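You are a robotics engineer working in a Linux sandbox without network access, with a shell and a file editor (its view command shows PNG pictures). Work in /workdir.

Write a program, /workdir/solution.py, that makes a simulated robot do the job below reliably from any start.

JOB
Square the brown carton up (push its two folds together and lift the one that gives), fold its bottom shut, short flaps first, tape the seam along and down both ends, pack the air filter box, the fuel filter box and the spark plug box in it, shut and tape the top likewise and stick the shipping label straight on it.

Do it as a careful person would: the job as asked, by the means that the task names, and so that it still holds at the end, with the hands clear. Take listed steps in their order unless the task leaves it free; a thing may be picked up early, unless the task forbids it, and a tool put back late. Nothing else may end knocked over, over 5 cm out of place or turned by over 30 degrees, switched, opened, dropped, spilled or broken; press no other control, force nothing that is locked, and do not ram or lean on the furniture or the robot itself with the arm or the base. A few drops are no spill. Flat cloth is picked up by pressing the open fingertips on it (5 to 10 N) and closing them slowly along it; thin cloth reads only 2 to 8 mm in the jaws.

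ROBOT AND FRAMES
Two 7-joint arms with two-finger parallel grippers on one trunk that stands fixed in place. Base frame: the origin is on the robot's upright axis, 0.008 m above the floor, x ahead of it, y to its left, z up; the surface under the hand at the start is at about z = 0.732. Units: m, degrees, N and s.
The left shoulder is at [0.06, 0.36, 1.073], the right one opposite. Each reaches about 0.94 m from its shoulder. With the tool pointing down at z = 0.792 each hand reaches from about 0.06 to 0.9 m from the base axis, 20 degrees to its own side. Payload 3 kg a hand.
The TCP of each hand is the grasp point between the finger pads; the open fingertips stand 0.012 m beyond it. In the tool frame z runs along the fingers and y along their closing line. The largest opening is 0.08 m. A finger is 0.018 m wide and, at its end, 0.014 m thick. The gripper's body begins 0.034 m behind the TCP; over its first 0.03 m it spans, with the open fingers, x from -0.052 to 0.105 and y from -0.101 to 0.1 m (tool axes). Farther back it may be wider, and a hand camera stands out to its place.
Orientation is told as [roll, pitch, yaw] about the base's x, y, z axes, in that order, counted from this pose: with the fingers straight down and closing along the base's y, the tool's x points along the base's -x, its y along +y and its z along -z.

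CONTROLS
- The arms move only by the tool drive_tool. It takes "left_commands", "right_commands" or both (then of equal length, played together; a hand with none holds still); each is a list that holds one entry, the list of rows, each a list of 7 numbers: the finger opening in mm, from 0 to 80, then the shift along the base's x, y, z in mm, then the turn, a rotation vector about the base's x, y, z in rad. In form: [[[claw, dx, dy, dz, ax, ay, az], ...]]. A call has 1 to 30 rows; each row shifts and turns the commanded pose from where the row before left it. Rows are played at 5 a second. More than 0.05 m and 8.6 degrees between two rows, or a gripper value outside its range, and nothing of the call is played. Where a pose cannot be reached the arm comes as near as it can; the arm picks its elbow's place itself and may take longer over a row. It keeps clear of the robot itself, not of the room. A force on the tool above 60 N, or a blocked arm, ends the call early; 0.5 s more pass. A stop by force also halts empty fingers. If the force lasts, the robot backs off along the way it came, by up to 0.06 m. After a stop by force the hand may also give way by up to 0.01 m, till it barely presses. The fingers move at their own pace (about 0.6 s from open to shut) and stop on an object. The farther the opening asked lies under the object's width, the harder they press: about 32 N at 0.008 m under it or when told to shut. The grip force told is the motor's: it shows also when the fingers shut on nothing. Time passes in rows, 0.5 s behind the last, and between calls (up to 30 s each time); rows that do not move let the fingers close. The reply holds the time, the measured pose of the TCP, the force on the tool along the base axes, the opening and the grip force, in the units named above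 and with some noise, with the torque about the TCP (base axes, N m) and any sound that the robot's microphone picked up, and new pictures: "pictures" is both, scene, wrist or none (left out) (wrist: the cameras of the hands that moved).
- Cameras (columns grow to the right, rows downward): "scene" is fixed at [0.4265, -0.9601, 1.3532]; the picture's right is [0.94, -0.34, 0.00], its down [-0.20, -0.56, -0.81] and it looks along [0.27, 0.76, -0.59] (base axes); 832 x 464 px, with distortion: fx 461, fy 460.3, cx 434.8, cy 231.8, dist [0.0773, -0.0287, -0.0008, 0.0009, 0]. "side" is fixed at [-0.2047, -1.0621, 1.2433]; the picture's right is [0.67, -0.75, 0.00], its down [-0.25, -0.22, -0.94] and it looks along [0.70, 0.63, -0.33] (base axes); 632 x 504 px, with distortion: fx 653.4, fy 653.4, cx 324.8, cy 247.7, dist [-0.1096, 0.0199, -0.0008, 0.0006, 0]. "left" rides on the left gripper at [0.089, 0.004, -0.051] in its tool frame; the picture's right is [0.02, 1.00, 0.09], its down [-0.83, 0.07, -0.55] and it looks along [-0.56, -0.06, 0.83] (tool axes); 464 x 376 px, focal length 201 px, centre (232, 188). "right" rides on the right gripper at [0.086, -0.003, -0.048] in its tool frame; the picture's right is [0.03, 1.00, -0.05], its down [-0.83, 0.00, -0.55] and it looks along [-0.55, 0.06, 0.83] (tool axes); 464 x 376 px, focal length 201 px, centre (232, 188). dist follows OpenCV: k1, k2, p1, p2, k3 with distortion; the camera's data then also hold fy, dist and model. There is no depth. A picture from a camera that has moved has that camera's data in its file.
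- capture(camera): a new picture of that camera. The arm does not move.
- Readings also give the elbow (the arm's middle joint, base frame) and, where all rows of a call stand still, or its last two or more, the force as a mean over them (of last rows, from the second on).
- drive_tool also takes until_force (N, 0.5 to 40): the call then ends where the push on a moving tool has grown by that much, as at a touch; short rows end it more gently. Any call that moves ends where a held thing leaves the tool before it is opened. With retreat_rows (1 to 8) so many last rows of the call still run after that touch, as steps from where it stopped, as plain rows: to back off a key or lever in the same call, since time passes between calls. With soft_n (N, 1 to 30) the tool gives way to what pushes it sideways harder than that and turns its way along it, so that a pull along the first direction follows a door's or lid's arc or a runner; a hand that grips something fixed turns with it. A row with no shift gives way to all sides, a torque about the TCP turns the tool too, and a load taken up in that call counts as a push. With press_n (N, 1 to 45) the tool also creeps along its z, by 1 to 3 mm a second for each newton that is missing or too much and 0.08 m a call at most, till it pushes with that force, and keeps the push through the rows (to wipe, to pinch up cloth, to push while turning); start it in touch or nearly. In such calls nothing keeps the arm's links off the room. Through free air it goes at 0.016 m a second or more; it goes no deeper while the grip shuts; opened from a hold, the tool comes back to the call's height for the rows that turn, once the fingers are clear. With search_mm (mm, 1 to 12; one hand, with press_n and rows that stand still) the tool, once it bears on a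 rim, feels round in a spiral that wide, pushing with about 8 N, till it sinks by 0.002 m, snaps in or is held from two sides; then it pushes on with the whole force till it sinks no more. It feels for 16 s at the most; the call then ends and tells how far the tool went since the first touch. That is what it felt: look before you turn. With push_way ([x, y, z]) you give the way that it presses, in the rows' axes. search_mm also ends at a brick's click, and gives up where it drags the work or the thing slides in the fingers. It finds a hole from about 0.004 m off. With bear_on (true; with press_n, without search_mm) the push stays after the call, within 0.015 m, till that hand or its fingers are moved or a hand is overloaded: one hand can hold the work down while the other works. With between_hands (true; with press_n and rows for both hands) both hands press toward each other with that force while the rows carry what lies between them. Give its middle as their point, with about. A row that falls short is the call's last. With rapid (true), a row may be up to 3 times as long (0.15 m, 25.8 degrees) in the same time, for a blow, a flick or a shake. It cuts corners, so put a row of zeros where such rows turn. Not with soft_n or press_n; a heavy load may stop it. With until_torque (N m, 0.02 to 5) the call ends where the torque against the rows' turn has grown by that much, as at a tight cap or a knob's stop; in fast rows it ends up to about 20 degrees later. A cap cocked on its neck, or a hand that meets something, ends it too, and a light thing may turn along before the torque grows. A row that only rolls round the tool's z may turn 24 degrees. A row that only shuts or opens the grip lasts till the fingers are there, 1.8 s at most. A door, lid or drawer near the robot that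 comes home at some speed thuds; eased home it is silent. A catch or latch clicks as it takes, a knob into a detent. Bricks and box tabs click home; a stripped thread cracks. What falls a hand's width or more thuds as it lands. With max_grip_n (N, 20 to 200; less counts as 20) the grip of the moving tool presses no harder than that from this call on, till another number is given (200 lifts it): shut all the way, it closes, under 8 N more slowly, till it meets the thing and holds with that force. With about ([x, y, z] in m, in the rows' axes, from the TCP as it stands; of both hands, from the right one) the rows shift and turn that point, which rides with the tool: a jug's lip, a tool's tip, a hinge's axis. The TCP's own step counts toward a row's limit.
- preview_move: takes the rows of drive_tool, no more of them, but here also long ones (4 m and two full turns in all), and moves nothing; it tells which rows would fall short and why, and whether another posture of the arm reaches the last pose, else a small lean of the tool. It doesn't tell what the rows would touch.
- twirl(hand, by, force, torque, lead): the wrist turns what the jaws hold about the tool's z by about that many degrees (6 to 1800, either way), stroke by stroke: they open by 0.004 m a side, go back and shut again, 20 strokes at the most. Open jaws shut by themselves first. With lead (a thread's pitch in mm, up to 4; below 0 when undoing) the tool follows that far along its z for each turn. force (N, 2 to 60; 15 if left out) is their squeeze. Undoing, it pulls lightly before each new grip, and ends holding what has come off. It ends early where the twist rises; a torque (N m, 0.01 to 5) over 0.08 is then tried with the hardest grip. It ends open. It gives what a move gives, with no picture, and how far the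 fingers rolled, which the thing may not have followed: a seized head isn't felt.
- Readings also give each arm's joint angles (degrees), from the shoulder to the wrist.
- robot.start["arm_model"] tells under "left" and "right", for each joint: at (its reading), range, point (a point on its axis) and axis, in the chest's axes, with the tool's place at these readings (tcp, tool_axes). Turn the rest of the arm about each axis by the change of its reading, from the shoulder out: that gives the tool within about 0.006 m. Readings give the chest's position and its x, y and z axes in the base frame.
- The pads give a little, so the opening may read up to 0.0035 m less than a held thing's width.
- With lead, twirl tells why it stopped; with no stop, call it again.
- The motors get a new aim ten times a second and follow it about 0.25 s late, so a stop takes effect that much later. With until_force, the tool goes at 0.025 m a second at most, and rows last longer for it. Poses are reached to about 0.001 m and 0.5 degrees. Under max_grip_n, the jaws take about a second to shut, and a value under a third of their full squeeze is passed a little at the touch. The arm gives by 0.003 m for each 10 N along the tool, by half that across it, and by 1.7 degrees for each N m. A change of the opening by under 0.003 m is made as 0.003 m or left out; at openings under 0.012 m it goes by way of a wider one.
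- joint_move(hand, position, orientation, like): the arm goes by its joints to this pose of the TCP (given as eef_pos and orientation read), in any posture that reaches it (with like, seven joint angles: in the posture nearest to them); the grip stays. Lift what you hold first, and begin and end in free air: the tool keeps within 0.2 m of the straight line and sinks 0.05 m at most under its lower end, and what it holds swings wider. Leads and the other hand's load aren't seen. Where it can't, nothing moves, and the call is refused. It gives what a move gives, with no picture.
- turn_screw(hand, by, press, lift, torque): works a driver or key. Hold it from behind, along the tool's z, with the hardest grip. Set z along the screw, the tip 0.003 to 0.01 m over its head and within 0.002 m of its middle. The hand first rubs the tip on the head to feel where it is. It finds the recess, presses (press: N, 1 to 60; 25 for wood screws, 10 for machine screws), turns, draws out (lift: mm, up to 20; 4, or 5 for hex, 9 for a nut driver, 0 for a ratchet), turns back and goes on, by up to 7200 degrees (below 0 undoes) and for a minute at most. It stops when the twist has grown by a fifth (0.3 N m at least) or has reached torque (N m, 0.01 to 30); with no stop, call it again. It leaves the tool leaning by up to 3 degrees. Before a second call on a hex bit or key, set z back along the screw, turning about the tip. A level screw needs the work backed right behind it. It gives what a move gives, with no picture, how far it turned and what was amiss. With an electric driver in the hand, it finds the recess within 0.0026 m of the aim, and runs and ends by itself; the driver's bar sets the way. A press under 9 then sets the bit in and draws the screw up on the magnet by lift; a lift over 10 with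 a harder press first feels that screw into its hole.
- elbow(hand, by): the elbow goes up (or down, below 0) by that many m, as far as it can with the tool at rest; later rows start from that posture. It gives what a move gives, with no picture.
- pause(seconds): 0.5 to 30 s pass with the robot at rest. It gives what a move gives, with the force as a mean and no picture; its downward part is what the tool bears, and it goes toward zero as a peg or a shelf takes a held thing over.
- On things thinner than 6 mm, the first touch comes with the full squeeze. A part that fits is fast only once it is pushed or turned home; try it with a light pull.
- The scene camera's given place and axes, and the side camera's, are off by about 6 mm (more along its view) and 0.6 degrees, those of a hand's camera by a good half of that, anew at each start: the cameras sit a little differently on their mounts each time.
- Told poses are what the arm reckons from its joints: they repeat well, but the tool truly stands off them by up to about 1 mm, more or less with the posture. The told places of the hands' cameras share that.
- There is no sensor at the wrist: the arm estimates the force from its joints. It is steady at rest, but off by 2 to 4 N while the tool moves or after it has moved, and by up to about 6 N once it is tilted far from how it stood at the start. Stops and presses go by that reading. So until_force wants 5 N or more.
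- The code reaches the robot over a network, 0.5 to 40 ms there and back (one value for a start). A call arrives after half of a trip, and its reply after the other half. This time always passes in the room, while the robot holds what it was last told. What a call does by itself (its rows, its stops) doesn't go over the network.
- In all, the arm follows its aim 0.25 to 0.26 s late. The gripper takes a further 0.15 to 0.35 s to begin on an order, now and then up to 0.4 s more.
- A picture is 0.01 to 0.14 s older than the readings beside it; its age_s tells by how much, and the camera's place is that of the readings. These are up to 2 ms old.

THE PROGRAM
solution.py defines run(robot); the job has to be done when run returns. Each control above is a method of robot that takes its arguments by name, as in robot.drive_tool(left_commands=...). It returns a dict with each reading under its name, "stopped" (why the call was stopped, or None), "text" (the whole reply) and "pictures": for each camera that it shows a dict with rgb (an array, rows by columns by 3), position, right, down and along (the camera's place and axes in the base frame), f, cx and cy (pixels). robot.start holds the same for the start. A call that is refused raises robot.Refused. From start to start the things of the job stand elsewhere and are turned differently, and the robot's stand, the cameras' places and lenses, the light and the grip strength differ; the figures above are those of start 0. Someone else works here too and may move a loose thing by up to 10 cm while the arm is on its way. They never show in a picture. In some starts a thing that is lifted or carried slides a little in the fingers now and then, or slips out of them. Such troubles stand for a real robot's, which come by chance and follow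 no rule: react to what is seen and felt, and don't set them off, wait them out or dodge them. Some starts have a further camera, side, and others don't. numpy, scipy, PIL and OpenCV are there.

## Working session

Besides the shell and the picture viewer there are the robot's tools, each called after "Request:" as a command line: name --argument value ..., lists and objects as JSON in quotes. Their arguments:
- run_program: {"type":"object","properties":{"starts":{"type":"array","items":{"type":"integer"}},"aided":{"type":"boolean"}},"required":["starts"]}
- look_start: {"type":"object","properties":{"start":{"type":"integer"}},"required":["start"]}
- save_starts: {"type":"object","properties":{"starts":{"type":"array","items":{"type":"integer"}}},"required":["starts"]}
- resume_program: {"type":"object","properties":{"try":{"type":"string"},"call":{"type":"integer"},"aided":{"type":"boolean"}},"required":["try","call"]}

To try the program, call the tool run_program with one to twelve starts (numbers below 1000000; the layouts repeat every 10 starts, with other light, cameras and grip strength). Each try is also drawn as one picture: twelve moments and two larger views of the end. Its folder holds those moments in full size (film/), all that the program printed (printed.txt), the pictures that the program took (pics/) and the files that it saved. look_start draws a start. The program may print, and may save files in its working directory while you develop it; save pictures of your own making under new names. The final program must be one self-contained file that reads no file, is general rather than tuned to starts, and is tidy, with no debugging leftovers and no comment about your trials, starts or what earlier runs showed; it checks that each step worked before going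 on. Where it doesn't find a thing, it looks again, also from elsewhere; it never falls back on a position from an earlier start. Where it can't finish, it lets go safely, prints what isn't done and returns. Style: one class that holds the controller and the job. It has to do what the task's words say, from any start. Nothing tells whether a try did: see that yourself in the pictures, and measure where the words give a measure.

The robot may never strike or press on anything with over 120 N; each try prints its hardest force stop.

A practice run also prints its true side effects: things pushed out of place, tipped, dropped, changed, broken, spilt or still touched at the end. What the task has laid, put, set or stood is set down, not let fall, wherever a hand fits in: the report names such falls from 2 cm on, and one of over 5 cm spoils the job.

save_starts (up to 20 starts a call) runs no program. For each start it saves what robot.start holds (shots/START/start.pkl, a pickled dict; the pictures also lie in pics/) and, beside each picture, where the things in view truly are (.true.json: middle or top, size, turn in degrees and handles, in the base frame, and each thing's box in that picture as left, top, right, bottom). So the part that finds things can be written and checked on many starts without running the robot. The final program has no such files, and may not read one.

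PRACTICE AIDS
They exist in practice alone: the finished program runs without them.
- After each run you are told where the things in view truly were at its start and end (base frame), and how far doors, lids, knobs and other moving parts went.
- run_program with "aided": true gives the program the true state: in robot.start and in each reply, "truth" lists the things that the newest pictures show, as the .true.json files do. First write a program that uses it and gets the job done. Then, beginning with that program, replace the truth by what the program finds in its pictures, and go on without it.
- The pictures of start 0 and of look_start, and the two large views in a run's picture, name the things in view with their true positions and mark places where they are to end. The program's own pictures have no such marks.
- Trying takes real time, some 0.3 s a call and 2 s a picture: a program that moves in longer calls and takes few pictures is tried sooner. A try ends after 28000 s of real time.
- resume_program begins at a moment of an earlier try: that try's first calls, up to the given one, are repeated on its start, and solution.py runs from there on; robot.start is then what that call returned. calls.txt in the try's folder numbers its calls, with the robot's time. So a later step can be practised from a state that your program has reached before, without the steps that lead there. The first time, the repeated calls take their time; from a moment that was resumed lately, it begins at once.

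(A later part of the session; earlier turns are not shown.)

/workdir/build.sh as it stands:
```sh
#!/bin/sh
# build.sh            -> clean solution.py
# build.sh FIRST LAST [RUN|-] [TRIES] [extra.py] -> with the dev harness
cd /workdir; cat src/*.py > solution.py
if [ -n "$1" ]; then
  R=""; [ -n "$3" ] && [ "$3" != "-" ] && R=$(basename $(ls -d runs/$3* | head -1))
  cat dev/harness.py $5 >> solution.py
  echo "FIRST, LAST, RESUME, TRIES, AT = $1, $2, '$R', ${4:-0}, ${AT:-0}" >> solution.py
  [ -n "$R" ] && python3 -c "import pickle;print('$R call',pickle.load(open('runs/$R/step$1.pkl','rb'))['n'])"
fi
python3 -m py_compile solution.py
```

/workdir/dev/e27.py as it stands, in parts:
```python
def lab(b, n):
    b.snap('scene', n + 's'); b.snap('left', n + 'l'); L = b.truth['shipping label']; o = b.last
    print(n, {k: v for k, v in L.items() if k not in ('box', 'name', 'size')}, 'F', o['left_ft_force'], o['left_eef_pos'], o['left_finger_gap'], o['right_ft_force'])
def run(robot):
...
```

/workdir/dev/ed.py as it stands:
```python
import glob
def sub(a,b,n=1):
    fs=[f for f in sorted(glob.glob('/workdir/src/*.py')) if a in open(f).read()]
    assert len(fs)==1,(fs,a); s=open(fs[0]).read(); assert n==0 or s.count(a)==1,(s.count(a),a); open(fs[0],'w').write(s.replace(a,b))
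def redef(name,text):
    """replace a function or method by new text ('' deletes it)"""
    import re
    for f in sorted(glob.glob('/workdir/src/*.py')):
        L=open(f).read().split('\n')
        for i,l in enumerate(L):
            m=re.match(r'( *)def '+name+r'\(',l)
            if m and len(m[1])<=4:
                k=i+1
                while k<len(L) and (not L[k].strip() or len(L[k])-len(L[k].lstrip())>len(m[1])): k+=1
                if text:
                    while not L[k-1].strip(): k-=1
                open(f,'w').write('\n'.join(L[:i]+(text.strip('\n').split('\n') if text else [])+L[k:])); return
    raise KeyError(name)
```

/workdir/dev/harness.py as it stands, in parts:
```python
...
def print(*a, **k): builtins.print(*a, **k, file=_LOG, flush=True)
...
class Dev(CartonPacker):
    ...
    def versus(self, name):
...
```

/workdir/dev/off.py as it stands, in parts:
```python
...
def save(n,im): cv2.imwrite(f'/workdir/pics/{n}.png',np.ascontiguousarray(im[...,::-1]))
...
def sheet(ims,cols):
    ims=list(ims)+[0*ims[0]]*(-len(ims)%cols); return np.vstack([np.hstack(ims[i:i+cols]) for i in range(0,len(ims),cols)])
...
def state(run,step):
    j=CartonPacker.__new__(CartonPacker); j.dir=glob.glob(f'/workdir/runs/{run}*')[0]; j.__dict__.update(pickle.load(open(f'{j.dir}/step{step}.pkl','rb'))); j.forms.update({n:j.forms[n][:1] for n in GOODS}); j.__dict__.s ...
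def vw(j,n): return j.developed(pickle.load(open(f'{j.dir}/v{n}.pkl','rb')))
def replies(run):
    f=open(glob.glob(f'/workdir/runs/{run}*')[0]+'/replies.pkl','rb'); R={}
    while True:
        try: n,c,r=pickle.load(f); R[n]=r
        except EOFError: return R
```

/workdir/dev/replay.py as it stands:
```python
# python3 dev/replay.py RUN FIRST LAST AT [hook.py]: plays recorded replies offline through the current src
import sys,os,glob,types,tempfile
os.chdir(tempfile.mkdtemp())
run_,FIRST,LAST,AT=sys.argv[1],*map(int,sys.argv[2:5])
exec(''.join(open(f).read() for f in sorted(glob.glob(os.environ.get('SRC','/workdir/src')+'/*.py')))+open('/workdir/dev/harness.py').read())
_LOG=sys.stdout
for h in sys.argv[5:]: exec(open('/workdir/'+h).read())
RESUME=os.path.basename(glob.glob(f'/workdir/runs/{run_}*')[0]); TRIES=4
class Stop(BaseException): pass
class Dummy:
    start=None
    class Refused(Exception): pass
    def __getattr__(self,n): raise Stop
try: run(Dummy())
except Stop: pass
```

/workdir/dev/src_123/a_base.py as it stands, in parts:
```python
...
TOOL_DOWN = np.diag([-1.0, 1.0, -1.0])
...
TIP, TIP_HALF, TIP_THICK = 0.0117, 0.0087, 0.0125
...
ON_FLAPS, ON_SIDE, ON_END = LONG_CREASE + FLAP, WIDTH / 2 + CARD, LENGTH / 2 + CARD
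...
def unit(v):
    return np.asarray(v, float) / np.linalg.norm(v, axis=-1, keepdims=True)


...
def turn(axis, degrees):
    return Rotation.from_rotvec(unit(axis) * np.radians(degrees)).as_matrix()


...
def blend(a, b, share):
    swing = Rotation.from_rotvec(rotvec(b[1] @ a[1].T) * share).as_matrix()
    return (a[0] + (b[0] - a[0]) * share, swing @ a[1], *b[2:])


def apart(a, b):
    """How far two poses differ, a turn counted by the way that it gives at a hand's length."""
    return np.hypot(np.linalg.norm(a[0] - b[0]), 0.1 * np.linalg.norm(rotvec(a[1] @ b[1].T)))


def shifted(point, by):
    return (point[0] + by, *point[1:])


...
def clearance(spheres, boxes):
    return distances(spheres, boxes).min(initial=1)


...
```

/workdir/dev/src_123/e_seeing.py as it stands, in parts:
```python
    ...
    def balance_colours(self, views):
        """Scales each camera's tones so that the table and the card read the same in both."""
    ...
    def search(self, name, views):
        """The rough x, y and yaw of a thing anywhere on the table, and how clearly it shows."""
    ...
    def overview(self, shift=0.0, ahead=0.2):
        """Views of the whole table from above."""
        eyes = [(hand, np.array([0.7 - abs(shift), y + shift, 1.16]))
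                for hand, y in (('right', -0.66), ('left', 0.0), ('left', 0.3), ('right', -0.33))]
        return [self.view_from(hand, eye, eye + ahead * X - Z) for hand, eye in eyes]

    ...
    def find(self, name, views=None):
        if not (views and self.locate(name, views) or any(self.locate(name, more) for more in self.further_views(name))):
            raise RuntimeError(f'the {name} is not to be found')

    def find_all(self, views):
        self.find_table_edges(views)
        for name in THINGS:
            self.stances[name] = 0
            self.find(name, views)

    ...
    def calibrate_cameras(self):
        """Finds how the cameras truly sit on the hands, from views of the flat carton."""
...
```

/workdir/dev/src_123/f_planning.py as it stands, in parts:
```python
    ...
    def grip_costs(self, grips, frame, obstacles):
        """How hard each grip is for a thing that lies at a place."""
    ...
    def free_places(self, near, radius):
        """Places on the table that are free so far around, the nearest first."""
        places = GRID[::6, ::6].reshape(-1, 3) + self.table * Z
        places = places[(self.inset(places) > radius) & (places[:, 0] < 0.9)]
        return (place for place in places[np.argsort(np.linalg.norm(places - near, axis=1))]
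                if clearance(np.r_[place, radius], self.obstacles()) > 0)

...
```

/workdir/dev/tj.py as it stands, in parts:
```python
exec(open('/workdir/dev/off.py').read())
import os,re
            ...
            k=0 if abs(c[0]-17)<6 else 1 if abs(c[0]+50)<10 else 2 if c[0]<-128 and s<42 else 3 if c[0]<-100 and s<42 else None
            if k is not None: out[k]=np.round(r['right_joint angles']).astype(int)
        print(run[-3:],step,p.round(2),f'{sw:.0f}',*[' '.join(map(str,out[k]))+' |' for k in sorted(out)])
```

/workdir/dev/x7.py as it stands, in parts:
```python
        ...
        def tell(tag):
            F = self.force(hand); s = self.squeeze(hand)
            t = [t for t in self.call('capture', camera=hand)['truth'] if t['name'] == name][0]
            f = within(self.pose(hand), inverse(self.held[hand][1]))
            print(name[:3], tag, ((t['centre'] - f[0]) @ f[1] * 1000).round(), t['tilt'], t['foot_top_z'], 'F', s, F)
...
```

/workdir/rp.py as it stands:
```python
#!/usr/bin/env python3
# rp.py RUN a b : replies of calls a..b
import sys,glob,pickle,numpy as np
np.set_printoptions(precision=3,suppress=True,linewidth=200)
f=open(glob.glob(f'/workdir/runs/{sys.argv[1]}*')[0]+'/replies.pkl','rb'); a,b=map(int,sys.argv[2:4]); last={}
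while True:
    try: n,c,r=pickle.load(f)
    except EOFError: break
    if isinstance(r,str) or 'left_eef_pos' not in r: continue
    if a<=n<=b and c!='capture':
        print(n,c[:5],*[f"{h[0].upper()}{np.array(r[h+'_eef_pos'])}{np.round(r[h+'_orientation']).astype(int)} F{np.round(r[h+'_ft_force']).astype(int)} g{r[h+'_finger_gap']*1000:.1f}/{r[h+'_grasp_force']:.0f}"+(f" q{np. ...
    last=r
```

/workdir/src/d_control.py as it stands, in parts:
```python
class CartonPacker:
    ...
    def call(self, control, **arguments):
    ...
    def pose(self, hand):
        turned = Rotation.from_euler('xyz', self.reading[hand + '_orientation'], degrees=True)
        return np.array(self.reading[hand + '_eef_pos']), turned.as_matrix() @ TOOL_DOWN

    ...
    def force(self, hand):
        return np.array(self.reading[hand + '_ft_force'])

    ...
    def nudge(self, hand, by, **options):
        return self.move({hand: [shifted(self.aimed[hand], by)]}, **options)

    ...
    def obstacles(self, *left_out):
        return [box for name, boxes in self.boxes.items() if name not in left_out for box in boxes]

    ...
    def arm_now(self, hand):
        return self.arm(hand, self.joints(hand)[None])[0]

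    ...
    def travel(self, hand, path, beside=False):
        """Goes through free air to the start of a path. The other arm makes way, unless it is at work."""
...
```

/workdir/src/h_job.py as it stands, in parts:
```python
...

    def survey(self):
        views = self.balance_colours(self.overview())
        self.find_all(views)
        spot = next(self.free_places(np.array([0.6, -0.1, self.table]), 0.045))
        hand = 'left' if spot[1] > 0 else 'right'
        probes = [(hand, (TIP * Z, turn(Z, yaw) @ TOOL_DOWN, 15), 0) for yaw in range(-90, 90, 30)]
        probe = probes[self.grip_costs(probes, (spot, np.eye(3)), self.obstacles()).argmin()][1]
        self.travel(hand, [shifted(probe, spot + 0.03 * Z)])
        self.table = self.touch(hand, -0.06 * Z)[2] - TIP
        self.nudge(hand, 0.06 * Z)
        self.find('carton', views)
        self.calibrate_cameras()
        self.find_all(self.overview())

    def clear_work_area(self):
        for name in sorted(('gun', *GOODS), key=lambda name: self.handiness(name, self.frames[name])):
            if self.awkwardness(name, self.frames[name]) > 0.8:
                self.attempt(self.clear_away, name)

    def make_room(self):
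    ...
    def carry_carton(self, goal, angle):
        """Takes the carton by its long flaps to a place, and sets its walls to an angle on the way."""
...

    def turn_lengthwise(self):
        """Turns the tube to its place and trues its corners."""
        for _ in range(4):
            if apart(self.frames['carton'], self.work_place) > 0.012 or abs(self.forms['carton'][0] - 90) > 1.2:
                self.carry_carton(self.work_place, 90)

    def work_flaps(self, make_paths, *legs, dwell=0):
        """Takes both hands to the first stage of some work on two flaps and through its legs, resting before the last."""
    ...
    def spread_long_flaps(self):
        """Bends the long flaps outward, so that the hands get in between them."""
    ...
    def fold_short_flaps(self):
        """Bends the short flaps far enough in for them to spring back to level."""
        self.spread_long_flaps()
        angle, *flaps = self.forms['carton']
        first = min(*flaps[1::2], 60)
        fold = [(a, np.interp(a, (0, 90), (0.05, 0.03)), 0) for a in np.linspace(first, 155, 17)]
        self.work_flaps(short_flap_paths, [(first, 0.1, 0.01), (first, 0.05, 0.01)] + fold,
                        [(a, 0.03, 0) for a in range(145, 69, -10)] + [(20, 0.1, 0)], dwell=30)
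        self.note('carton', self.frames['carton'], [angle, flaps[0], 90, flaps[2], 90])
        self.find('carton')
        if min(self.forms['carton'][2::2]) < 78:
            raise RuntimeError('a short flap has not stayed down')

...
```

```bash
cd /workdir && ./rp.py 125_start138 9 13 | cut -c1-260; echo; ./rp.py 125_start136 192 208 | cut -c1-290; echo; ./rp.py 125_start136 240 250 | cut -c1-290; python3 - <<'EOF'
exec(open('/workdir/dev/off.py').read())
R=replies('125_start136')
for n in (199,200,247,248): print(n,R[n]['stopped'],np.round(R[n]['left_joint angles']),np.round(R[n]['right_joint angles']))
R=replies('125_start138')
for n in (9,10,11,12): print(n,R[n]['stopped'],R[n]['t'],R[n]['left_ft_force'],R[n]['right_ft_force'])
EOF
```

```text
9 joint L[0.657 0.301 1.07 ][  1  36 176] F[ 2 -1  1] g80.0/0 R[ 0.588 -0.096  0.86 ][ 0  0 30] F[1 2 1] g80.0/0 
10 drive R[ 0.588 -0.096  0.783][ 0  0 30] F[ 1 -1  0] g15.4/0 
11 drive R[ 0.589 -0.095  0.776][ 0  0 30] F[2 1 1] g15.4/0 stopped in row 4 (right hand): the force on the to
12 drive R[ 0.588 -0.096  0.776][ 0  0 30] F[1 2 4] g15.4/0 
13 drive R[ 0.588 -0.096  0.835][ 0  0 30] F[ 2  0 -1] g15.4/0 

192 joint L[0.588 0.062 1.102][  2 -19 -60] F[ 0 -1  0] g79.9/0 R[ 0.45  -0.421  1.04 ][0 0 0] F[0 0 2] g79.9/0 
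193 joint L[ 0.518 -0.05   1.024][  0 -25 -10] F[-1 -2  1] g79.9/0 
194 drive L[ 0.518 -0.05   1.024][  0 -25 -10] F[-1 -2  1] g31.0/0 
195 joint R[ 0.787 -0.097  1.03 ][  0   8 170] F[-1  0  1] g79.9/0 
196 drive R[ 0.788 -0.097  1.03 ][  0   8 170] F[0 0 1] g31.7/0 
199 drive L[ 0.572 -0.065  0.951][  0 -32 -10] F[-4 -1  2] g30.4/0 R[ 0.747 -0.089  0.959][ -2   0 169] F[2 0 5] g29.0/0 stopped in row 13 (right hand): the force on the t
200 drive L[ 0.551 -0.06   1.004][  0 -32 -10] F[-1 -2  0] g31.0/0 
201 drive R[ 0.747 -0.09   1.017][ -1   0 170] F[-1  0  2] g28.7/0 
202 drive R[ 0.747 -0.09   1.025][ -1   0 170] F[ 0 -1  0] g28.7/0 
203 joint R[ 0.45 -0.42  1.04][0 0 0] F[0 0 1] g28.7/0 
204 drive R[ 0.45 -0.42  1.04][0 0 0] F[0 0 1] g79.5/0 
205 drive L[ 0.552 -0.06   1.065][  0 -32 -10] F[ 0 -2  0] g31.0/0 
206 drive L[ 0.519 -0.05   1.065][  0 -25 -10] F[ 0 -1  1] g31.0/0 
207 drive L[ 0.519 -0.049  1.024][  0 -25 -10] F[-1 -1  0] g31.0/0 
208 joint R[ 0.788 -0.097  1.031][  0   8 170] F[ 0 -1  2] g79.5/0 

240 joint L[0.589 0.062 1.101][  2 -19 -60] F[-1 -2  1] g79.9/0 R[ 0.449 -0.42   1.04 ][0 0 0] F[0 0 2] g79.9/0 
241 joint L[ 0.526 -0.051  1.065][  0 -25 -11] F[0 0 0] g79.9/0 R[ 0.45 -0.42  1.04][0 0 0] F[ 0 -1  3] g79.9/0 
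242 drive L[ 0.526 -0.051  1.026][  0 -25 -11] F[ 0 -2  1] g31.7/0 
243 joint L[ 0.526 -0.051  1.025][  0 -25 -11] F[-1 -2  1] g31.7/0 R[ 0.786 -0.1    1.031][  0   8 169] F[-1 -1  2] g79.9/0 
244 drive R[ 0.786 -0.1    1.031][  0   8 169] F[-1 -1  2] g31.0/0 
247 drive L[ 0.574 -0.065  0.951][ -2 -32 -10] F[-4 -1  3] g30.4/0 R[ 0.75  -0.093  0.955][ -2  -1 168] F[ 1 -1  4] g31.0/0 stopped in row 13 (right hand): the force on the t
248 drive L[ 0.553 -0.06   1.004][ -2 -32 -10] F[-1 -2  1] g31.0/0 R[ 0.75  -0.092  0.956][ -2  -1 169] F[0 0 5] g31.0/0 
249 drive R[ 0.75  -0.094  1.014][ -1  -1 169] F[0 0 1] g31.0/0 
250 drive R[ 0.75  -0.094  1.065][ -1  -1 169] F[0 0 1] g31.0/0 
199 stopped in row 13 (right hand): the force on the tool changed by as much as was asked; the commanded pose now lies on the row's line, as far along as the tool got [ 62.  22. -23. 119. -32.  14.  60.] [   3.   44.   26.   75.  -18.   65. -139.]
200 None [ 63.  13. -23. 122. -33.  20.  60.] [   3.   43.   26.   75.  -18.   65. -139.]
247 stopped in row 13 (right hand): the force on the tool changed by as much as was asked; the commanded pose now lies on the row's line, as far along as the tool got [ 57.  22. -19. 119. -34.  14.  62.] [   6.   43.   22.   74.  -14.   65. -141.]
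248 None [ 58.  13. -18. 122. -34.  20.  60.] [   6.   43.   22.   74.  -14.   65. -141.]
9 None 31.6 [2.2, -1.1, 1.4] [1.3, 2.3, 0.6]
10 None 33.8 [1.4, -0.6, 1.4] [0.7, -1.3, -0.1]
11 stopped in row 4 (right hand): the force on the tool changed by as much as was asked; the commanded pose now lies on the row's line, as far along as the tool got 35.2 [1.9, -0.3, 0.8] [1.9, 0.6, 1.4]
12 None 36.1 [1.9, -0.3, 0.8] [1.3, 1.6, 3.8]
```

```bash
cd /workdir && python3 - <<'EOF'
exec(open('/workdir/dev/off.py').read())
j=state('125_start136',7)
save('o',sheet([vw(j,n)['rgb'] for n in (197,198,210,211,245,246)],3))
EOF
```

```text
(no output)
```

View /workdir/pics/o.png

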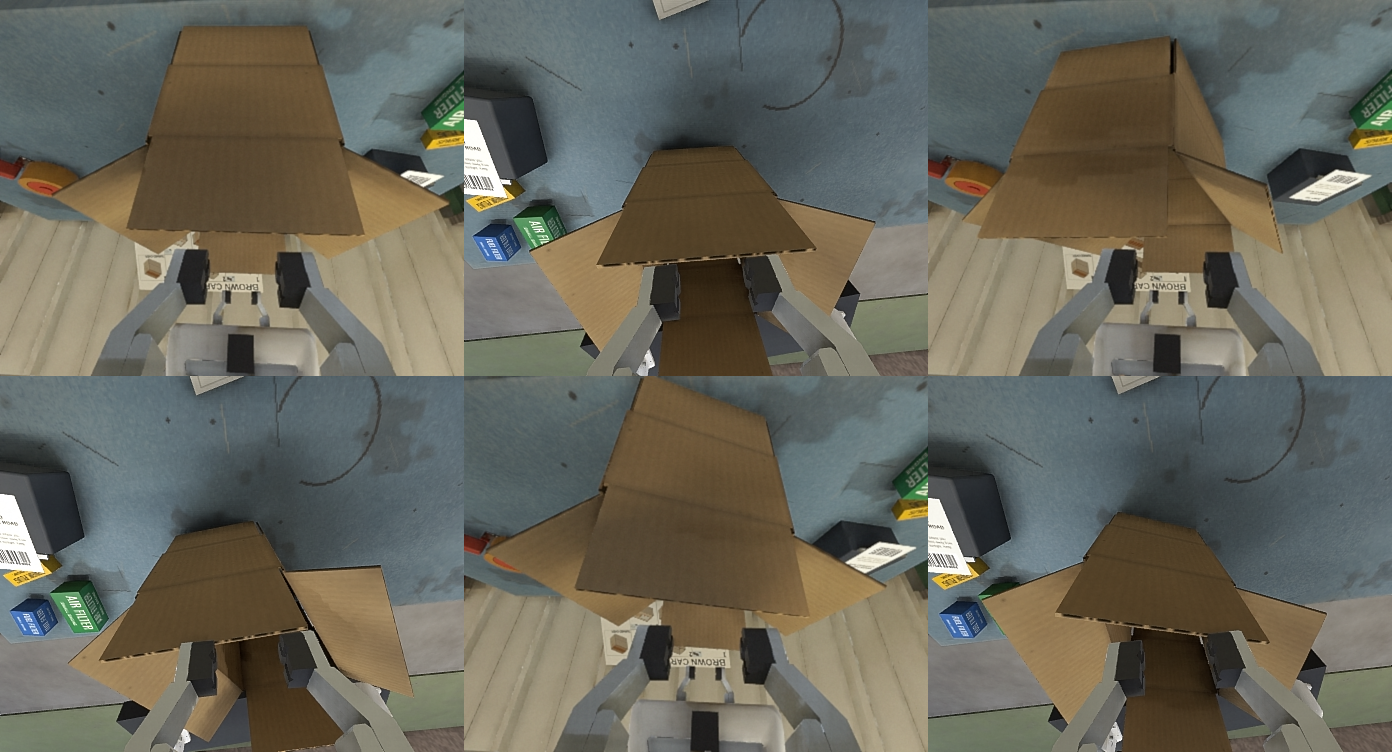

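```bash
cd /workdir && cat > dev/x8.py <<'EOF'
_mv = Dev.move
def move(self, paths, *a, **k):
    if self.n != 198: return _mv(self, paths, *a, **k)
    for i in range(1, 8):
        for share in (0.5, 1) if 2 < i < 6 else (1,):
            _mv(self, {h: [blend(p[i - 1], p[i], share)] for h, p in paths.items()}, *a, **k)
            self.tell(f'{i} {share}'); self.stale = True; [self.call('capture', camera=c) for c in ('scene', 'left')]; print('      ', self.versus('carton'))
    raise SystemExit
Dev.move = move
EOF
AT=198 ./build.sh 7 7 125_start136 1 dev/x8.py
```

```text
125_start136 call 180
```

Request:
resume_program --try "125_start136" --call 198 --aided true

```text
start 136: the program ran to its end; ended at 433 s after 30 calls; force stops 0; side effects: spares carton left bottom is still touched; spares carton right bottom is still touched; picture: runs/126_start136/film.png
truly, at the start (base frame, m): brown carton middle [0.703, -0.138, 0.747], turned -86.0 degrees; air filter box middle [0.68, 0.252, 0.765], turned 167.0 degrees; brown carton inside top [0.658, -0.141, 0.824], turned -86.0 degrees; fuel filter box middle [0.796, 0.106, 0.765], turned 158.0 degrees; spark plug box middle [0.667, 0.14, 0.759], turned 64.0 degrees; shipping label middle [0.857, 0.215, 0.821], turned -112.0 degrees; brown carton back bottom flap middle [0.625, -0.294, 0.756], turned to 0.0 degrees (shut 90.0, open 0.0); brown carton back wall middle [0.714, -0.287, 0.756], turned to 178.0 degrees (shut 90.0, open 0.0); brown carton front bottom flap middle [0.614, -0.144, 0.747], turned to 0.0 degrees (shut 90.0, open 0.0); brown carton left bottom flap middle [0.616, -0.109, 0.754], turned to 0.0 degrees (shut 90.0, open 0.0); brown carton left wall middle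 [0.7, -0.103, 0.754], turned to 2.0 degrees (shut 90.0, open 0.0); brown carton right bottom flap middle [0.632, -0.328, 0.75], turned to -0.0 degrees (shut 90.0, open 0.0); brown carton right wall middle [0.716, -0.322, 0.75], turned to 2.0 degrees (shut 90.0, open 0.0); brown carton back top flap middle [0.802, -0.281, 0.756], turned to 0.0 degrees (shut 90.0, open 0.0); brown carton front top flap middle [0.791, -0.131, 0.747], turned to 0.0 degrees (shut 90.0, open 0.0); brown carton left top flap middle [0.785, -0.096, 0.754], turned to 0.0 degrees (shut 90.0, open 0.0)
truly, at the end (base frame, m): brown carton middle [0.637, -0.148, 0.872], turned -5.0 degrees; air filter box middle [0.68, 0.252, 0.765], turned 167.0 degrees; brown carton inside top [0.644, -0.072, 0.917], turned -5.0 degrees; fuel filter box middle [0.683, 0.361, 0.765], turned 159.0 degrees; spark plug box middle [0.781, 0.289, 0.759], turned 95.0 degrees; shipping label middle [0.857, 0.215, 0.821], turned -112.0 degrees; brown carton left bottom flap middle [0.568, -0.067, 0.943], turned to 50.5 degrees (shut 90.0, open 0.0); brown carton right bottom flap middle [0.74, -0.079, 0.949], turned to 37.0 degrees (shut 90.0, open 0.0); brown carton left wall middle [0.539, -0.062, 0.872], turned to 85.0 degrees (shut 90.0, open 0.0); brown carton right wall middle [0.762, -0.083, 0.872], turned to 85.0 degrees (shut 90.0, open 0.0); brown carton back bottom flap middle [0.667, 0.033, 0.946], turned to -51.8 degrees (shut 90.0, open 0.0); brown carton front bottom flap middle [0.634, -0.178, 0.946], turned to -51.8 degrees (shut 90.0, open 0.0); brown carton back wall middle [0.664, 0.003, 0.872], turned to 95.0 degrees (shut 90.0, open 0.0); brown carton left top flap middle [0.539, -0.062, 0.787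], turned to 0.0 degrees (shut 90.0, open 0.0); brown carton right top flap middle [0.762, -0.083, 0.787], turned to 0.0 degrees (shut 90.0, open 0.0); brown carton front top flap middle [0.637, -0.148, 0.783], turned to -0.1 degrees (shut 90.0, open 0.0)
truly, parts that move: brown carton back bottom flap turns from 90 (shut) to 0 (open) degrees: 0 at the start, -88.1 to 0 on the way, -51.8 at the end; brown carton back wall turns from 90 (shut) to 0 (open) degrees: 178 at the start, 45 to 178 on the way, 95 at the end; brown carton front bottom flap turns from 90 (shut) to 0 (open) degrees: 0 at the start, -88.1 to 0.7 on the way, -51.8 at the end; brown carton left bottom flap turns from 90 (shut) to 0 (open) degrees: 0 at the start, 0 to 50.5 on the way, 50.5 at the end; brown carton left wall turns from 90 (shut) to 0 (open) degrees: 2 at the start, 2 to 135 on the way, 85 at the end; brown carton right bottom flap turns from 90 (shut) to 0 (open) degrees: -0 at the start, -0 to 37 on the way, 37 at the end; brown carton right wall turns from 90 (shut) to 0 (open) degrees: 2 at the start, 2 to 135 on the way, 85 at the end; brown carton back top flap turns from 90 (shut) to 0 (open) degrees: 0 at the start, 0 to 0.3 on the way, 0.3 at the end
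```

```bash
cd /workdir && tail -n +4 runs/126*/log.txt | cut -c1-170
```

```text
  [198] confirm 0.83 2
   [199] 1 1 L [-138.5    0.8  229.4] F[-0.2 -2.1  0.8] g31 R [132.7   0.1 234.8] F[-1.1 -0.7  1.6] g32
       true th 88.7 at [  1.4   1.1 126.2] yaw -0.0 tilt 0.0 flaps [-52, 0, -52, 0]
   [202] 2 1 L [-128.6    0.3  229.1] F[-0.9 -2.1  0.3] g31 R [121.8  -0.2 235. ] F[-0.3 -0.6  0.4] g32
       true th 88.6 at [ -1.6  -1.9 126.2] yaw 1.6 tilt 0.0 flaps [-52, 2, -52, 1]
   [205] 3 0.5 L [-123.9    0.7  228.2] F[-1.7 -2.5 -0.1] g31 R [118.    0.  234.1] F[ 0.4 -0.3  1.5] g32
       true th 88.4 at [  0.5  -1.9 126.2] yaw 1.7 tilt 0.0 flaps [-52, 6, -52, 4]
   [208] 3 1 L [-120.2    0.8  227.4] F[-3.6 -1.1  0.4] g31 R [115.1  -0.5 233.3] F[ 3.3 -0.3  1.3] g32
       true th 88.2 at [  1.2  -2.  126.2] yaw 1.8 tilt 0.0 flaps [-52, 9, -52, 7]
   [211] 4 0.5 L [-117.     0.4  225.7] F[-5.6 -0.3  1.7] g31 R [111.7  -0.3 232. ] F[ 3.5 -0.3  1.7] g32
       true th 87.4 at [  0.   -2.2 126.2] yaw 2.4 tilt 0.0 flaps [-52, 12, -52, 13]
   [214] 4 1 L [-113.8   -0.2  224. ] F[-6.5 -0.2  2. ] g31 R [108.1  -0.1 230.3] F[ 5.2 -1.   4.5] g32
       true th 87.2 at [  0.   -1.9 126.2] yaw 2.6 tilt 0.0 flaps [-52, 17, -52, 17]
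   [217] 5 0.5 L [-110.8    0.9  221.6] F[-6.4 -1.   2.8] g31 R [106.   -0.1 228.5] F[ 4.5 -0.9  4. ] g32
       true th 87.1 at [ -0.3  -1.9 126.2] yaw 2.6 tilt 0.0 flaps [-52, 20, -52, 22]
   [220] 5 1 L [-107.7    0.1  219.8] F[-7.  -0.7  3.5] g31 R [102.5   0.1 226.3] F[ 4.4 -1.4  4.3] g32
       true th 86.8 at [ -0.5  -2.3 126.2] yaw 3.0 tilt 0.0 flaps [-52, 25, -52, 27]
   [223] 6 1 L [-102.5   -0.3  214.8] F[-5.  -0.5  4.3] g31 R [ 97.1   0.4 221.5] F[ 4.4 -0.2  4.7] g32
       true th 85.9 at [ -2.8  -0.8 126.2] yaw 3.9 tilt 0.1 flaps [-52, 32, -52, 38]
   [226] 7 1 L [-97.8  -0.  208.5] F[-5.3 -1.4  2.7] g31 R [ 94.4  -0.7 215.6] F[ 5.8 -0.9  5.9] g32
       true th 85.0 at [ -5.6   0.9 126.2] yaw 4.5 tilt 0.0 flaps [-52, 37, -52, 50]
```

```bash
cd /workdir && cat > dev/th.py <<'EOF'
import re,glob,sys
for d in sorted(sum((glob.glob(f'/workdir/runs/{r}_*') for r in sys.argv[1:]),[])):
    L=open(d+'/log.txt').read(); out=[]
    for s in (4,5,6,7):
        m=re.search(rf'STEP {s} .*?(?=STEP|\Z)',L,re.S)
        if m: out.append(' '.join(f'{a}/{b}' for a,b in re.findall(r'carton v.*\] \[ *([\d.]+)[^\]]*\] true th (\S+)',m[0]) if float(b)>20))
    if len(out)>3: print(d[-12:],' | '.join(out))
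EOF
python3 dev/th.py 114 118 123 125
```

```text
114_start107 92./92.5 | 89.3/89.0 | 89.7/89.6 | 89.1/88.9 88.8/88.6
114_start111 92.2/92.3 | 89.7/89.8 | 90.7/89.3 | 90./89.2 89.1/89.4
114_start112 91.3/91.6 | 89.4/89.2 | 89.6/89.3 | 89.4/89.3 88.8/88.9
114_start113 92.1/92.5 | 88.1/87.8 | 89.8/90.0 | 89.8/89.8 88.9/88.8
114_start115 92.5/92.5 | 89.8/89.5 | 90.1/89.8 | 90.4/90.1 89.1/89.4
114_start116 91.6/91.1 | 89.4/89.3 | 89.8/89.8 | 89.9/89.6 88.8/88.7
114_start118 92.7/92.5 | 92.1/91.9 | 90.7/89.8 | 90.3/89.9 88.9/89.0
114_start119 92.2/92.5 | 91.5/91.5 | 89.8/89.5 | 89.2/89.0 88.1/88.0
118_start110 91.6/91.7 | 90.5/90.7 | 90.6/90.1 | 90.4/89.9 89.1/89.1
118_start114 92./92.5 | 90.5/90.3 | 89.5/89.2 | 88.7/88.7 88.3/88.4
118_start115 92.6/92.5 | 90.1/89.5 | 88.7/88.8 88.5/88.5 89.5/89.3 | 89.2/89.1 88.3/88.4
118_start116 92.5/92.1 | 90.3/90.3 | 90./90.1 | 90.3/89.9 88.8/88.8
123_start120 92.6/92.5 | 90.4/89.3 | 88.6/88.3 90.1/90.2 | 91.4/90.2 88.8/88.6
123_start121 92.2/92.4 | 90.7/91.0 | 90./89.7 | 90.1/90.0 88.9/89.2
123_start122 92.3/92.5 | 90.6/90.2 | 89.3/88.9 | 89.5/89.3 88.3/88.8
123_start123 92./92.3 | 88.8/88.6 | 89.9/89.6 | 89.5/89.4 88.8/88.7
123_start124 92.1/92.5 | 90./90.0 | 89.5/89.7 | 89.3/89.3 88.3/88.3
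123_start125 91.6/91.6 | 90.1/89.5 | 89.6/88.9 | 88.8/88.8 88.2/88.9
123_start126 92.2/92.5 | 91.2/91.5 | 89.9/89.5 | 89.5/89.5 89.1/89.1
123_start127 92.4/92.5 | 90.3/90.1 | 89.7/89.9 | 89.6/89.7 88.5/88.7
123_start128 92.7/92.5 | 91.7/91.4 | 89.4/89.2 | 89.5/89.4 89.3/89.4
123_start129 92.1/92.5 | 90.8/89.3 | 89.7/89.4 | 89.8/89.4 89./88.6
125_start130 92.4/92.5 | 90.6/90.8 | 89.5/89.2 | 89.5/89.1 88.9/88.8
125_start131 92.2/92.5 | 89./88.7 | 89.2/89.4 | 89.1/89.2 89.3/89.5
125_start132 92.2/92.5 | 88.3/88.2 | 89.1/89.1 | 89.3/89.0 88.6/88.5
125_start133 92.1/92.5 | 89.2/89.1 | 90.4/90.4 | 89.8/90.0 88.9/88.9
125_start134 91.9/92.2 | 90.5/90.2 | 89.6/89.3 | 89.2/89.1 88.6/88.5
125_start135 91.5/91.4 | 90.4/90.2 | 89.2/89.6 | 89.2/89.6 87.8/88.8
125_start136 92.4/92.3 | 90.9/91.1 | 89.2/88.8 | 89./88.7 69./68.6 71.9/71.6 65.3/65.1
125_start137 91.6/92.5 | 91./90.9 | 89.7/89.4 | 90./89.5 89.2/88.8
```

```bash
cd /workdir && cat src/e_seeing.py | sed -n 1,275p
```

```text
    # ------------------------------------------------------------ seeing

    def picture(self, hand):
        picture = self.call('capture', camera=hand)['pictures'][hand]
        return self.developed(dict(picture, hand=hand, told=camera_pose(picture), tool=self.pose(hand),
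                                   gap=self.gap(hand), other=self.joints(OTHER[hand])))

    def developed(self, view):
        """The view with what is known of its camera's place and colours applied."""
        hand = view['hand']
        gain, offset = self.balance.get(hand, (1, 0))
        view = dict(view, camera=corrected(view['told'], self.camera_error[hand]), smooth=view['rgb'].astype(np.float32),
                    tones=(tones(view['rgb']) * gain + offset).astype(np.float32))
        return dict(view, free=unhidden(view, arm_spheres(OTHER[hand], view['other'][None])[0]))

    def view_from(self, hand, eye, target, body=None):
        """A view of a target from as near to a place as the arm gets, with the hand on the given side of its camera."""
        home = unit((SHOULDER[hand] - eye) * LEVEL)
        if body is None:
            body = home if unit(target - eye)[2] < -0.9 else (target - eye) * LEVEL
        poses = []
        for place in eye + np.arange(0, 0.4, 0.02)[:, None] * home:
            camera = aim(target - place, np.cross(body, target - place)) @ turn(X, -11)
            poses.append(opened(within((place, camera), inverse(self.mount[hand])), 80))
        joints, strain = easiest(hand, poses)
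        tight = np.array([max(0.02 - clearance(spheres, self.obstacles()), 0) for spheres in arm_spheres(hand, joints)])
        self.travel(hand, [poses[np.argmin(strain + (tight / 0.01) ** 2 + 0.15 * np.arange(len(poses)))]])
        return self.picture(hand)

    def balance_colours(self, views):
        """Scales each camera's tones so that the table and the card read the same in both."""
        places = GRID[(np.abs(GRID[..., 0] - 0.77) < 0.17) & (np.abs(GRID[..., 1] + 0.27) < 0.55)][::5] + self.table * Z
        for hand in HANDS:
            values = np.vstack([sample(tones(view['rgb']), pixels)[sample(view['free'], pixels) > 0.99]
                                for view in views if view['hand'] == hand for pixels in [project(view, places)]])
            table = np.median(values[values[:, 0] < np.percentile(values[:, 0], 45)], axis=0)
            warm = values[values[:, 0] > table[0] + 0.5]
            card = np.median(warm[warm[:, 0] >= np.percentile(warm[:, 0], 25)], axis=0) if len(warm) > 50 else table + 0.95 * X
            gain = np.array([0.95 / (card[0] - table[0])] * 2 + [1])
            middle = np.r_[(table + card)[:2] / 2, table[2]]
            self.balance[hand] = gain, [0.14, 0.06, 0] - gain * middle
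        return [self.developed(view) for view in views]

    def find_table_edges(self, views):
        """The front, left and right edges, each as (inward normal, offset)."""
        chart = footprints(views, 'table', [self.table])
        chart[footprints(views, 'card', [self.table]) > 0] = 0

        def edge(yaw, cells):
            normal = turn(Z, yaw) @ X
            depth = np.round(GRID[cells] @ normal / CELL).astype(int)
            behind = np.cumsum(np.bincount(depth - depth.min(), chart[cells])[::-1])[::-1]
            return behind.max(), yaw, normal, (depth.min() + behind.argmax()) * CELL

        middle = (GRID[..., 0] < 0.85) & (np.abs(GRID[..., 1] + 0.25) < 0.45)
        _, yaw, normal, offset = max((edge(yaw, middle) for yaw in np.arange(-30, 30.1, 0.5)), key=lambda e: e[0])
        strip = np.abs(GRID @ normal - offset - 0.17) < 0.15
        self.table_edges = [(normal, offset), edge(yaw - 90, strip & (GRID[..., 1] > -0.2))[2:],
                            edge(yaw + 90, strip & (GRID[..., 1] < -0.2))[2:]]

    def inset(self, points):
        """How far inside the table's edges the points lie."""
        return np.min([points @ normal - offset for normal, offset in self.table_edges], axis=0)

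    def model(self, name, form):
        """The colour of a thing, the parts of it that have that colour, and the room that it takes.

        The form of a box is its scale, that of the carton the angle of its walls and its upper flaps.
        A thing's stance is 0 while it lies flat; that of a box is 1 on its edge and 2 on its end.
        """
        if name == 'feeder':
            return 'white', [WAITING_LABEL], [WAITING_LABEL, FEEDER_BODY]
        if name == 'label':
            return 'white', [LABEL_SHEET], [HANGING_LABEL]
        if name == 'board':
            return 'pale', [BOARD_FACE], [BOARD_FACE]
        if name == 'gun' and self.stances[name]:
            pose = gun_lying(*GUN_STANCES[self.stances[name]])
            return 'any', *[[within(pose, part) for part in parts] for parts in ([GUN_HANDLE, *GUN_TAPE, *GUN_PLATE], GUN_BODY)]
        if name == 'gun':
            return 'red', GUN_RED_PARTS, GUN_BODY
        if name in GOODS:
            box = block((GOODS[name] * form[0])[[[0, 1, 2], [0, 2, 1], [1, 2, 0]][self.stances[name]]])
            return name, [box], [box]
        panels = standing_carton(self.middle, form[0], form[1:]) if self.middle else lying_carton(form[0])
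        return 'card', panels, panels

    def note(self, name, frame, form=None):
        """Keeps a thing's place in mind; what lies in the carton goes along with it."""
        if name == 'carton' and self.middle == LID:
            for inside in [other for other in GOODS if self.in_carton(self.frames[other][0])]:
                self.note(inside, within(frame, within(inverse(self.frames[name]), self.frames[inside])))
        self.frames[name] = frame
        self.forms[name] = np.array(self.forms[name] if form is None else form, float)
        self.boxes[name] = [within(frame, box) for box in self.model(name, self.forms[name])[2]]

    def search(self, name, views):
        """The rough x, y and yaw of a thing anywhere on the table, and how clearly it shows."""
        on_table = (self.inset(GRID) > -0.02) & (GRID @ self.table_edges[0][0] - self.table_edges[0][1] < 0.7)
        colour, parts, _ = self.model(name, self.forms[name])

        def chart(colour, *heights):
            return footprints(views, colour, self.table + np.array(heights))

        if name == 'feeder':
            white, dark = chart('white', FEEDER[2]), chart('dark', FEEDER[2])
            rim = [block((0.1, 0.016, 0), LABEL_OVERHANG, y) for y in (-0.05, 0.05)]
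            return best_place(lambda yaw: on_table * (mean_under(white, stencil(parts, yaw))
                                                      + mean_under(dark, stencil(rim, yaw))) / 2, np.arange(-90, 90, 6))
        if name == 'board':
            pale, table = chart('pale', 0), chart('table', 0)
            foot, before = ([block((0.02, 0.42, 0), x)] for x in (0.01, -0.01))
            beside = [block((0.02, 0.03, 0), 0.01, y) for y in (-0.23, 0.23)]
            return best_place(lambda yaw: on_table * (2 * mean_under(pale, stencil(foot, yaw)) + sum(
                mean_under(table, stencil(zone, yaw)) for zone in (before, beside))) / 4, np.arange(-45, 46, 2))
        if name == 'gun' and self.stances[name]:
            red, tape = chart('red', parts[0][0][2] + 0.008), chart('tape', 0.056)
            handle, bare_roll = [block((0.12, 0.026, 0))], [block((0.06, 0.025, 0), 0.13, 2.1 * parts[1][0][1])]
            return best_place(lambda yaw: on_table * np.minimum(stands_out(red, handle, yaw), mean_under(tape, stencil(bare_roll, yaw))),
                              np.arange(-180, 180, 5))
        if name == 'gun':
            shows, yaws = chart(colour, 0.048), np.arange(-180, 180, 5)
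        else:
            points = np.vstack([corners(box) for box in parts])
            if name == 'carton' and self.middle:
                points = points[points[:, 2] < self.middle + LID]
                points[:, :2] = np.clip(points[:, :2], [-END_WALL, -SIDE_WALL], [END_WALL, SIDE_WALL])
            shows, yaws = chart(colour, 0.003, points[:, 2].max()), np.arange(-180, 0, 4 if name == 'carton' else 7.5)
            parts = [block(np.ptp(points, axis=0), *(points.min(0) + points.max(0))[:2] / 2)]
        return best_place(lambda yaw: on_table * stands_out(shows, parts, yaw), yaws)

    def in_carton(self, place):
        return self.middle == LID and (np.abs((place[:2] - self.frames['carton'][0][:2]) @ self.frames['carton'][1][:2, :2]) < [END_WALL, SIDE_WALL]).all()

    def resting(self, name, place):
        """The frame of a thing that lies at an x, y and yaw: on the table, on the lid, in the carton or on a box in it."""
        level = self.table
        if name == 'label' and self.in_carton(place):
            level += 2 * LID
        elif name in GOODS and self.in_carton(place):
            under = [box for other in list(GOODS)[:list(GOODS).index(name)] for box in self.boxes[other]
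                     if clearance(np.r_[place[:2], box[0][2], 0], [box]) < 0]
            level = max([level + 2 * CARD] + [middle[2] + half[2] for middle, _, half in under])
        return level_frame(*place, level)

    def shape(self, name, values):
        frame = self.resting(name, values[:3])
        return [within(frame, box) for box in self.model(name, values[3:3 + len(self.forms[name])])[1]]

    def fit(self, name, views, place, form=None):
        """The share of a thing's outline that the views show near a place, its stance, and the place and form that fit."""
        form = form or self.forms[name]
        freedom = [5, 20, 20, 20, 20] if name not in GOODS else [0.002] if name in self.homes else [0.05]
        spread = [0.02, 0.02, 10, *freedom[:len(form)]]
        reaches = (12, 7, 4, 3) if self.camera_error['left'].any() else (12, 8, 6)
        values, share = fit_outline(views, lambda values: self.shape(name, values), self.model(name, form)[0], [*place, *form], spread, reaches)
        if name in GOODS:
            share *= abs(values[3] - 1) < 0.18
        if name == 'gun':
            roll = np.vstack([corners((middle, axes, 0.7 * half)) for middle, axes, half in self.shape(name, values)[1:9]])
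            seen, alike = np.sum([[sample(image, project(view, roll)).sum() for image in (view['free'], view['free'] * likeness(view, 'any'))]
                                  for view in views], axis=0)
            share *= 1.25 * (seen > 0) if self.stances[name] else alike > 0.8 * seen
        return share, self.stances[name], values

    def likely_forms(self, name):
        """A thing's last form; long flaps that were held shut may have sprung up since."""
        form = list(self.forms[name])
        return [form, [form[0], 55, 90, 55, 90]] if name == 'carton' and min(form[1:], default=0) > 70 else [form]

    def locate(self, name, views):
        """Fits a thing to the views: as it lay last, or else as it shows best. Returns whether it was found."""
        last, stance = self.frames.get(name), self.stances[name]
        if name in GOODS:
            screens = [box for other in ('carton', 'feeder', *GOODS) if other != name for box in self.boxes.get(other, ())]
            views = [dict(view, screens=screens) for view in views]
        fits = [self.fit(name, views, place_of(last)) if last else (0, stance, None)]
        for self.stances[name] in STANCES.get(name, [0]) if fits[0][0] < 0.8 else ():
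            place, score = self.search(name, views)
            if last and name in ('carton', 'label', *GOODS):
                place[2] = wrap(place[2], place_of(last)[2], 180)
            if score > 0.2:
                fits += [self.fit(name, views, place, form) for form in self.likely_forms(name)]
        share, found, values = max(fits, key=lambda fit: fit[0] + 0.05 * (fit is fits[0]) + 0.05 * (fit[1] == stance))
        self.stances[name] = found if share > 0.5 else stance
        if share > 0.5:
            self.note(name, self.resting(name, values[:3]), values[3:])
        return share > 0.5

    def has_moved(self, name, view):
        """Whether a thing between the open fingers shows better some way along its length than where it was."""
        colour, parts, _ = self.model(name, self.forms[name])
        pixels = np.argwhere(view['free'])[::11, ::-1]
        votes = sample(cv2.morphologyEx(likeness(view, colour), cv2.MORPH_CLOSE, np.ones((9, 9), np.uint8)), pixels) - 0.5
        return abs(max(np.arange(-0.1, 0.101, 0.004), key=lambda x: votes @ covered(
            view, pixels, [within(self.frames[name], shifted(part, x * X)) for part in parts]))) > 0.01

    def check_gun_grip(self, view):
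        """Sees how the gun truly lies between the fingers, where it can slide and swing."""
        grip = self.held['right'][1]
        matt = dict(view, tones=cv2.morphologyEx(view['tones'], cv2.MORPH_CLOSE, np.ones((9, 1), np.uint8)))

        def slipped(values):
            return grip[0] + [values[0], 0, values[1]], turn(Y, values[2]) @ grip[1], grip[2]

        def shape(values):
            return [within(within(self.pose('right'), inverse(slipped(values))), part) for part in GUN_TAPE]

        fits = [fit_outline([matt], shape, 'tape', [slide, 0, swing], [0.01, 0.002, 8])
                for slide in (0, -0.015, 0.015, -0.03) for swing in (0, -6, -12, 6)]
        values, share = max(fits, key=lambda fit: fit[1] - 3 * abs(fit[0][0]))
        if share < 0.4:
            raise RuntimeError('the gun does not show in the hand')
        self.held['right'] = 'gun', slipped(values)
        if apart(slipped(values), gun_grip()) > 0.024:
            raise RuntimeError('the gun has slid in the fingers')

    def overview(self, shift=0.0, ahead=0.2):
        """Views of the whole table from above."""
        eyes = [(hand, np.array([0.7 - abs(shift), y + shift, 1.16]))
                for hand, y in (('right', -0.66), ('left', 0.0), ('left', 0.3), ('right', -0.33))]
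        return [self.view_from(hand, eye, eye + ahead * X - Z) for hand, eye in eyes]

    def flanking_views(self, name):
        """A view of a thing's last place from either side."""
        middle = np.mean([box[0] for box in self.boxes[name]], axis=0)
        return [self.view_from(hand, middle + [-0.12, 0.22 * SIDE[hand], 0.25], middle) for hand in HANDS]

    def further_views(self, name):
        """Sets of views for a search: round a thing's last place, into the open carton, and over the whole table."""
        if name in self.frames:
            yield self.flanking_views(name)
        if name in GOODS and self.middle == LID:
            yield [self.view_carton(hand, (-0.02, 0.04 * SIDE[hand], 0.2), -0.1 * Z) for hand in HANDS]
        yield self.overview(0.04, 0.45)
        yield self.overview(-0.1)

    def find(self, name, views=None):
        if not (views and self.locate(name, views) or any(self.locate(name, more) for more in self.further_views(name))):
            raise RuntimeError(f'the {name} is not to be found')

    def find_all(self, views):
        self.find_table_edges(views)
        for name in THINGS:
            self.stances[name] = 0
            self.find(name, views)

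    def confirm_carton(self):
        """Checks from where the hands stand that the carton has not been moved while they were on their way."""
        share, _, values = self.fit('carton', [self.picture(hand) for hand in HANDS], place_of(self.frames['carton']))
        if share < 0.3 or apart(self.resting('carton', values[:3]), self.frames['carton']) > 0.015:
            self.find('carton')
            raise RuntimeError('the carton is not where it was')

    def calibrate_cameras(self):
        """Finds how the cameras truly sit on the hands, from views of the flat carton."""
        frame, views = self.frames['carton'], []
        for hand in HANDS:
            end = frame[0] + frame[1] @ X * (WIDTH / 2 - 0.1 * SIDE[hand])
            for eye, body in (((-0.03, 0, 0.34), (-1, 0.3, 0)), ((-0.08, 0.04, 0.2), (1, 0, 0)), ((-0.02, 0.15, 0.15), (0, -1, 0))):
                mirror = np.array([1, SIDE[hand], 1])
                views.append(self.view_from(hand, end + eye * mirror, end, body * mirror))

        def camera(view, values):
            return corrected(view['told'], values[4:].reshape(2, 6)[HANDS.index(view['hand'])])

        self.find('carton', views[3:4])
        values, share = fit_outline(views, lambda values: self.shape('carton', values), 'card',
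                                       [*place_of(self.frames['carton']), FLAT_ANGLE, *np.zeros(12)],
                                       [0.02, 0.02, 5, 0.5] + ([0.005] * 3 + [0.007] * 3) * 2, (28, 16, 9, 5, 3, 3), camera)
        if share < 0.6:
            raise RuntimeError('the views of the carton do not agree')
        self.camera_error = dict(zip(HANDS, values[4:].reshape(2, 6)))
        self.note('carton', level_frame(*values[:3], self.table), values[3:4])
```

```bash
cd /workdir && cat > dev/h3.py <<'EOF'
_t=Dev.touch
def touch(self,hand,way,force=6):
    f0=self.force(hand)[2]; z0=self.pose(hand)[0][2]
    if not self.nudge(hand, way, step=0.003, until_force=force): raise RuntimeError
    z1,f1=self.pose(hand)[0][2],self.force(hand)[2]
    self.nudge(hand, 0.001 * unit(way), hold=1)
    z2,f2=self.pose(hand)[0][2],self.force(hand)[2]
    print(f'TO {self.n} {hand[0]} {force} way {(z0-z1)*1000:.1f} then {(z1-z2)*1000:.1f} F {f0:.1f} {f1:.1f} {f2:.1f}')
    return self.pose(hand)[0]
Dev.touch=touch
EOF
cp -r src dev/src_125; for s in 0 1 5 8 9 7; do SRC=/workdir/dev/src_125 timeout 200 python3 dev/replay.py 125_start13$s 0 4 $([ $s = 8 ] && echo 13 || echo 9999) dev/h3.py 2>&1 | grep ^TO | tr '\n' ';'; echo; done
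```

```text
TO 12 r 6 way 37.0 then 0.0 F 0.8 -0.2 2.3;TO 123 l 5 way 25.9 then 0.0 F 0.3 0.8 2.7;TO 154 r 8 way 22.6 then -0.2 F -0.8 -0.9 1.2;TO 185 l 6 way 11.0 then 0.1 F -0.9 -0.2 1.5;TO 188 r 6 way 11.2 then 0.1 F -0.7 1.1 3.6;
TO 12 r 6 way 25.9 then 0.0 F -0.7 -1.4 1.2;TO 120 r 8 way 23.1 then 0.1 F -1.1 0.3 2.5;TO 166 l 6 way 9.7 then 0.0 F -1.2 -0.6 1.4;TO 169 r 6 way 10.4 then 0.1 F -0.6 0.3 2.7;
TO 12 l 6 way 30.2 then 0.1 F -0.1 -1.0 1.4;TO 127 r 8 way 23.0 then 0.1 F 0.1 1.4 3.6;TO 157 l 6 way 10.2 then 0.1 F -0.5 -2.1 0.2;TO 160 r 6 way 11.0 then 0.1 F 1.4 1.2 3.7;
TO 12 r 6 way 6.3 then 0.6 F -0.1 1.4 3.8;
TO 12 l 6 way 30.6 then 0.0 F 0.2 1.5 3.4;TO 93 l 5 way 28.9 then 0.1 F -1.5 -2.4 -0.8;
TO 12 l 6 way 32.6 then 0.0 F -0.1 0.8 3.2;TO 120 l 5 way 25.3 then 0.0 F 2.5 2.9 5.3;TO 152 r 8 way 23.7 then 0.1 F 1.8 1.2 3.2;TO 182 l 6 way 9.8 then 0.0 F 1.1 1.5 3.9;TO 185 r 6 way 10.2 then 0.0 F -0.2 1.3 3.2;
```

```bash
cd /workdir && python3 - <<'EOF'
exec(open('dev/ed.py').read())
redef('survey','''
    def survey(self):
        """Finds the things, and feels at a free spot how high the table is."""
        views = self.balance_colours(self.overview())
        self.find_all(views)
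        spot = next(self.free_places(np.array([0.6, -0.1, self.table]), 0.045))
        hand = 'left' if spot[1] > 0 else 'right'
        probes = [(hand, (TIP * Z, turn(Z, yaw) @ TOOL_DOWN, 15), 0) for yaw in range(-90, 90, 30)]
        probe = probes[self.grip_costs(probes, (spot, np.eye(3)), self.obstacles()).argmin()][1]
        self.travel(hand, [shifted(probe, spot + 0.09 * Z)])
        self.table = self.touch(hand, -0.13 * Z)[2] - TIP
        felt = self.arm_now(hand)
        self.nudge(hand, 0.09 * Z)
        self.find('carton', views)
        self.calibrate_cameras()
        self.find_all(self.overview())
        if clearance(felt, self.obstacles()) < 0.002:
            raise RuntimeError('something has been moved to where the table was felt')
''')
redef('turn_lengthwise','''
    def turn_lengthwise(self):
        """Turns the tube to its place and sets it just past square, where a squeeze on its ends doesn't fold it flat again."""
        for _ in range(4):
            if apart(self.frames['carton'], self.work_place) > 0.012 or not 90.3 < self.forms['carton'][0] < 92.2:
                self.carry_carton(self.work_place, 91.7)
''')
sub('''        self.spread_long_flaps()
        angle, *flaps''','''        self.find('carton')
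        self.spread_long_flaps()
        if self.middle == ON_FLAPS and self.forms['carton'][0] < 89.5:
            self.turn_lengthwise()
        angle, *flaps''')
EOF
./build.sh 6 9 125_start136 4
```

```text
125_start136 call 162
```

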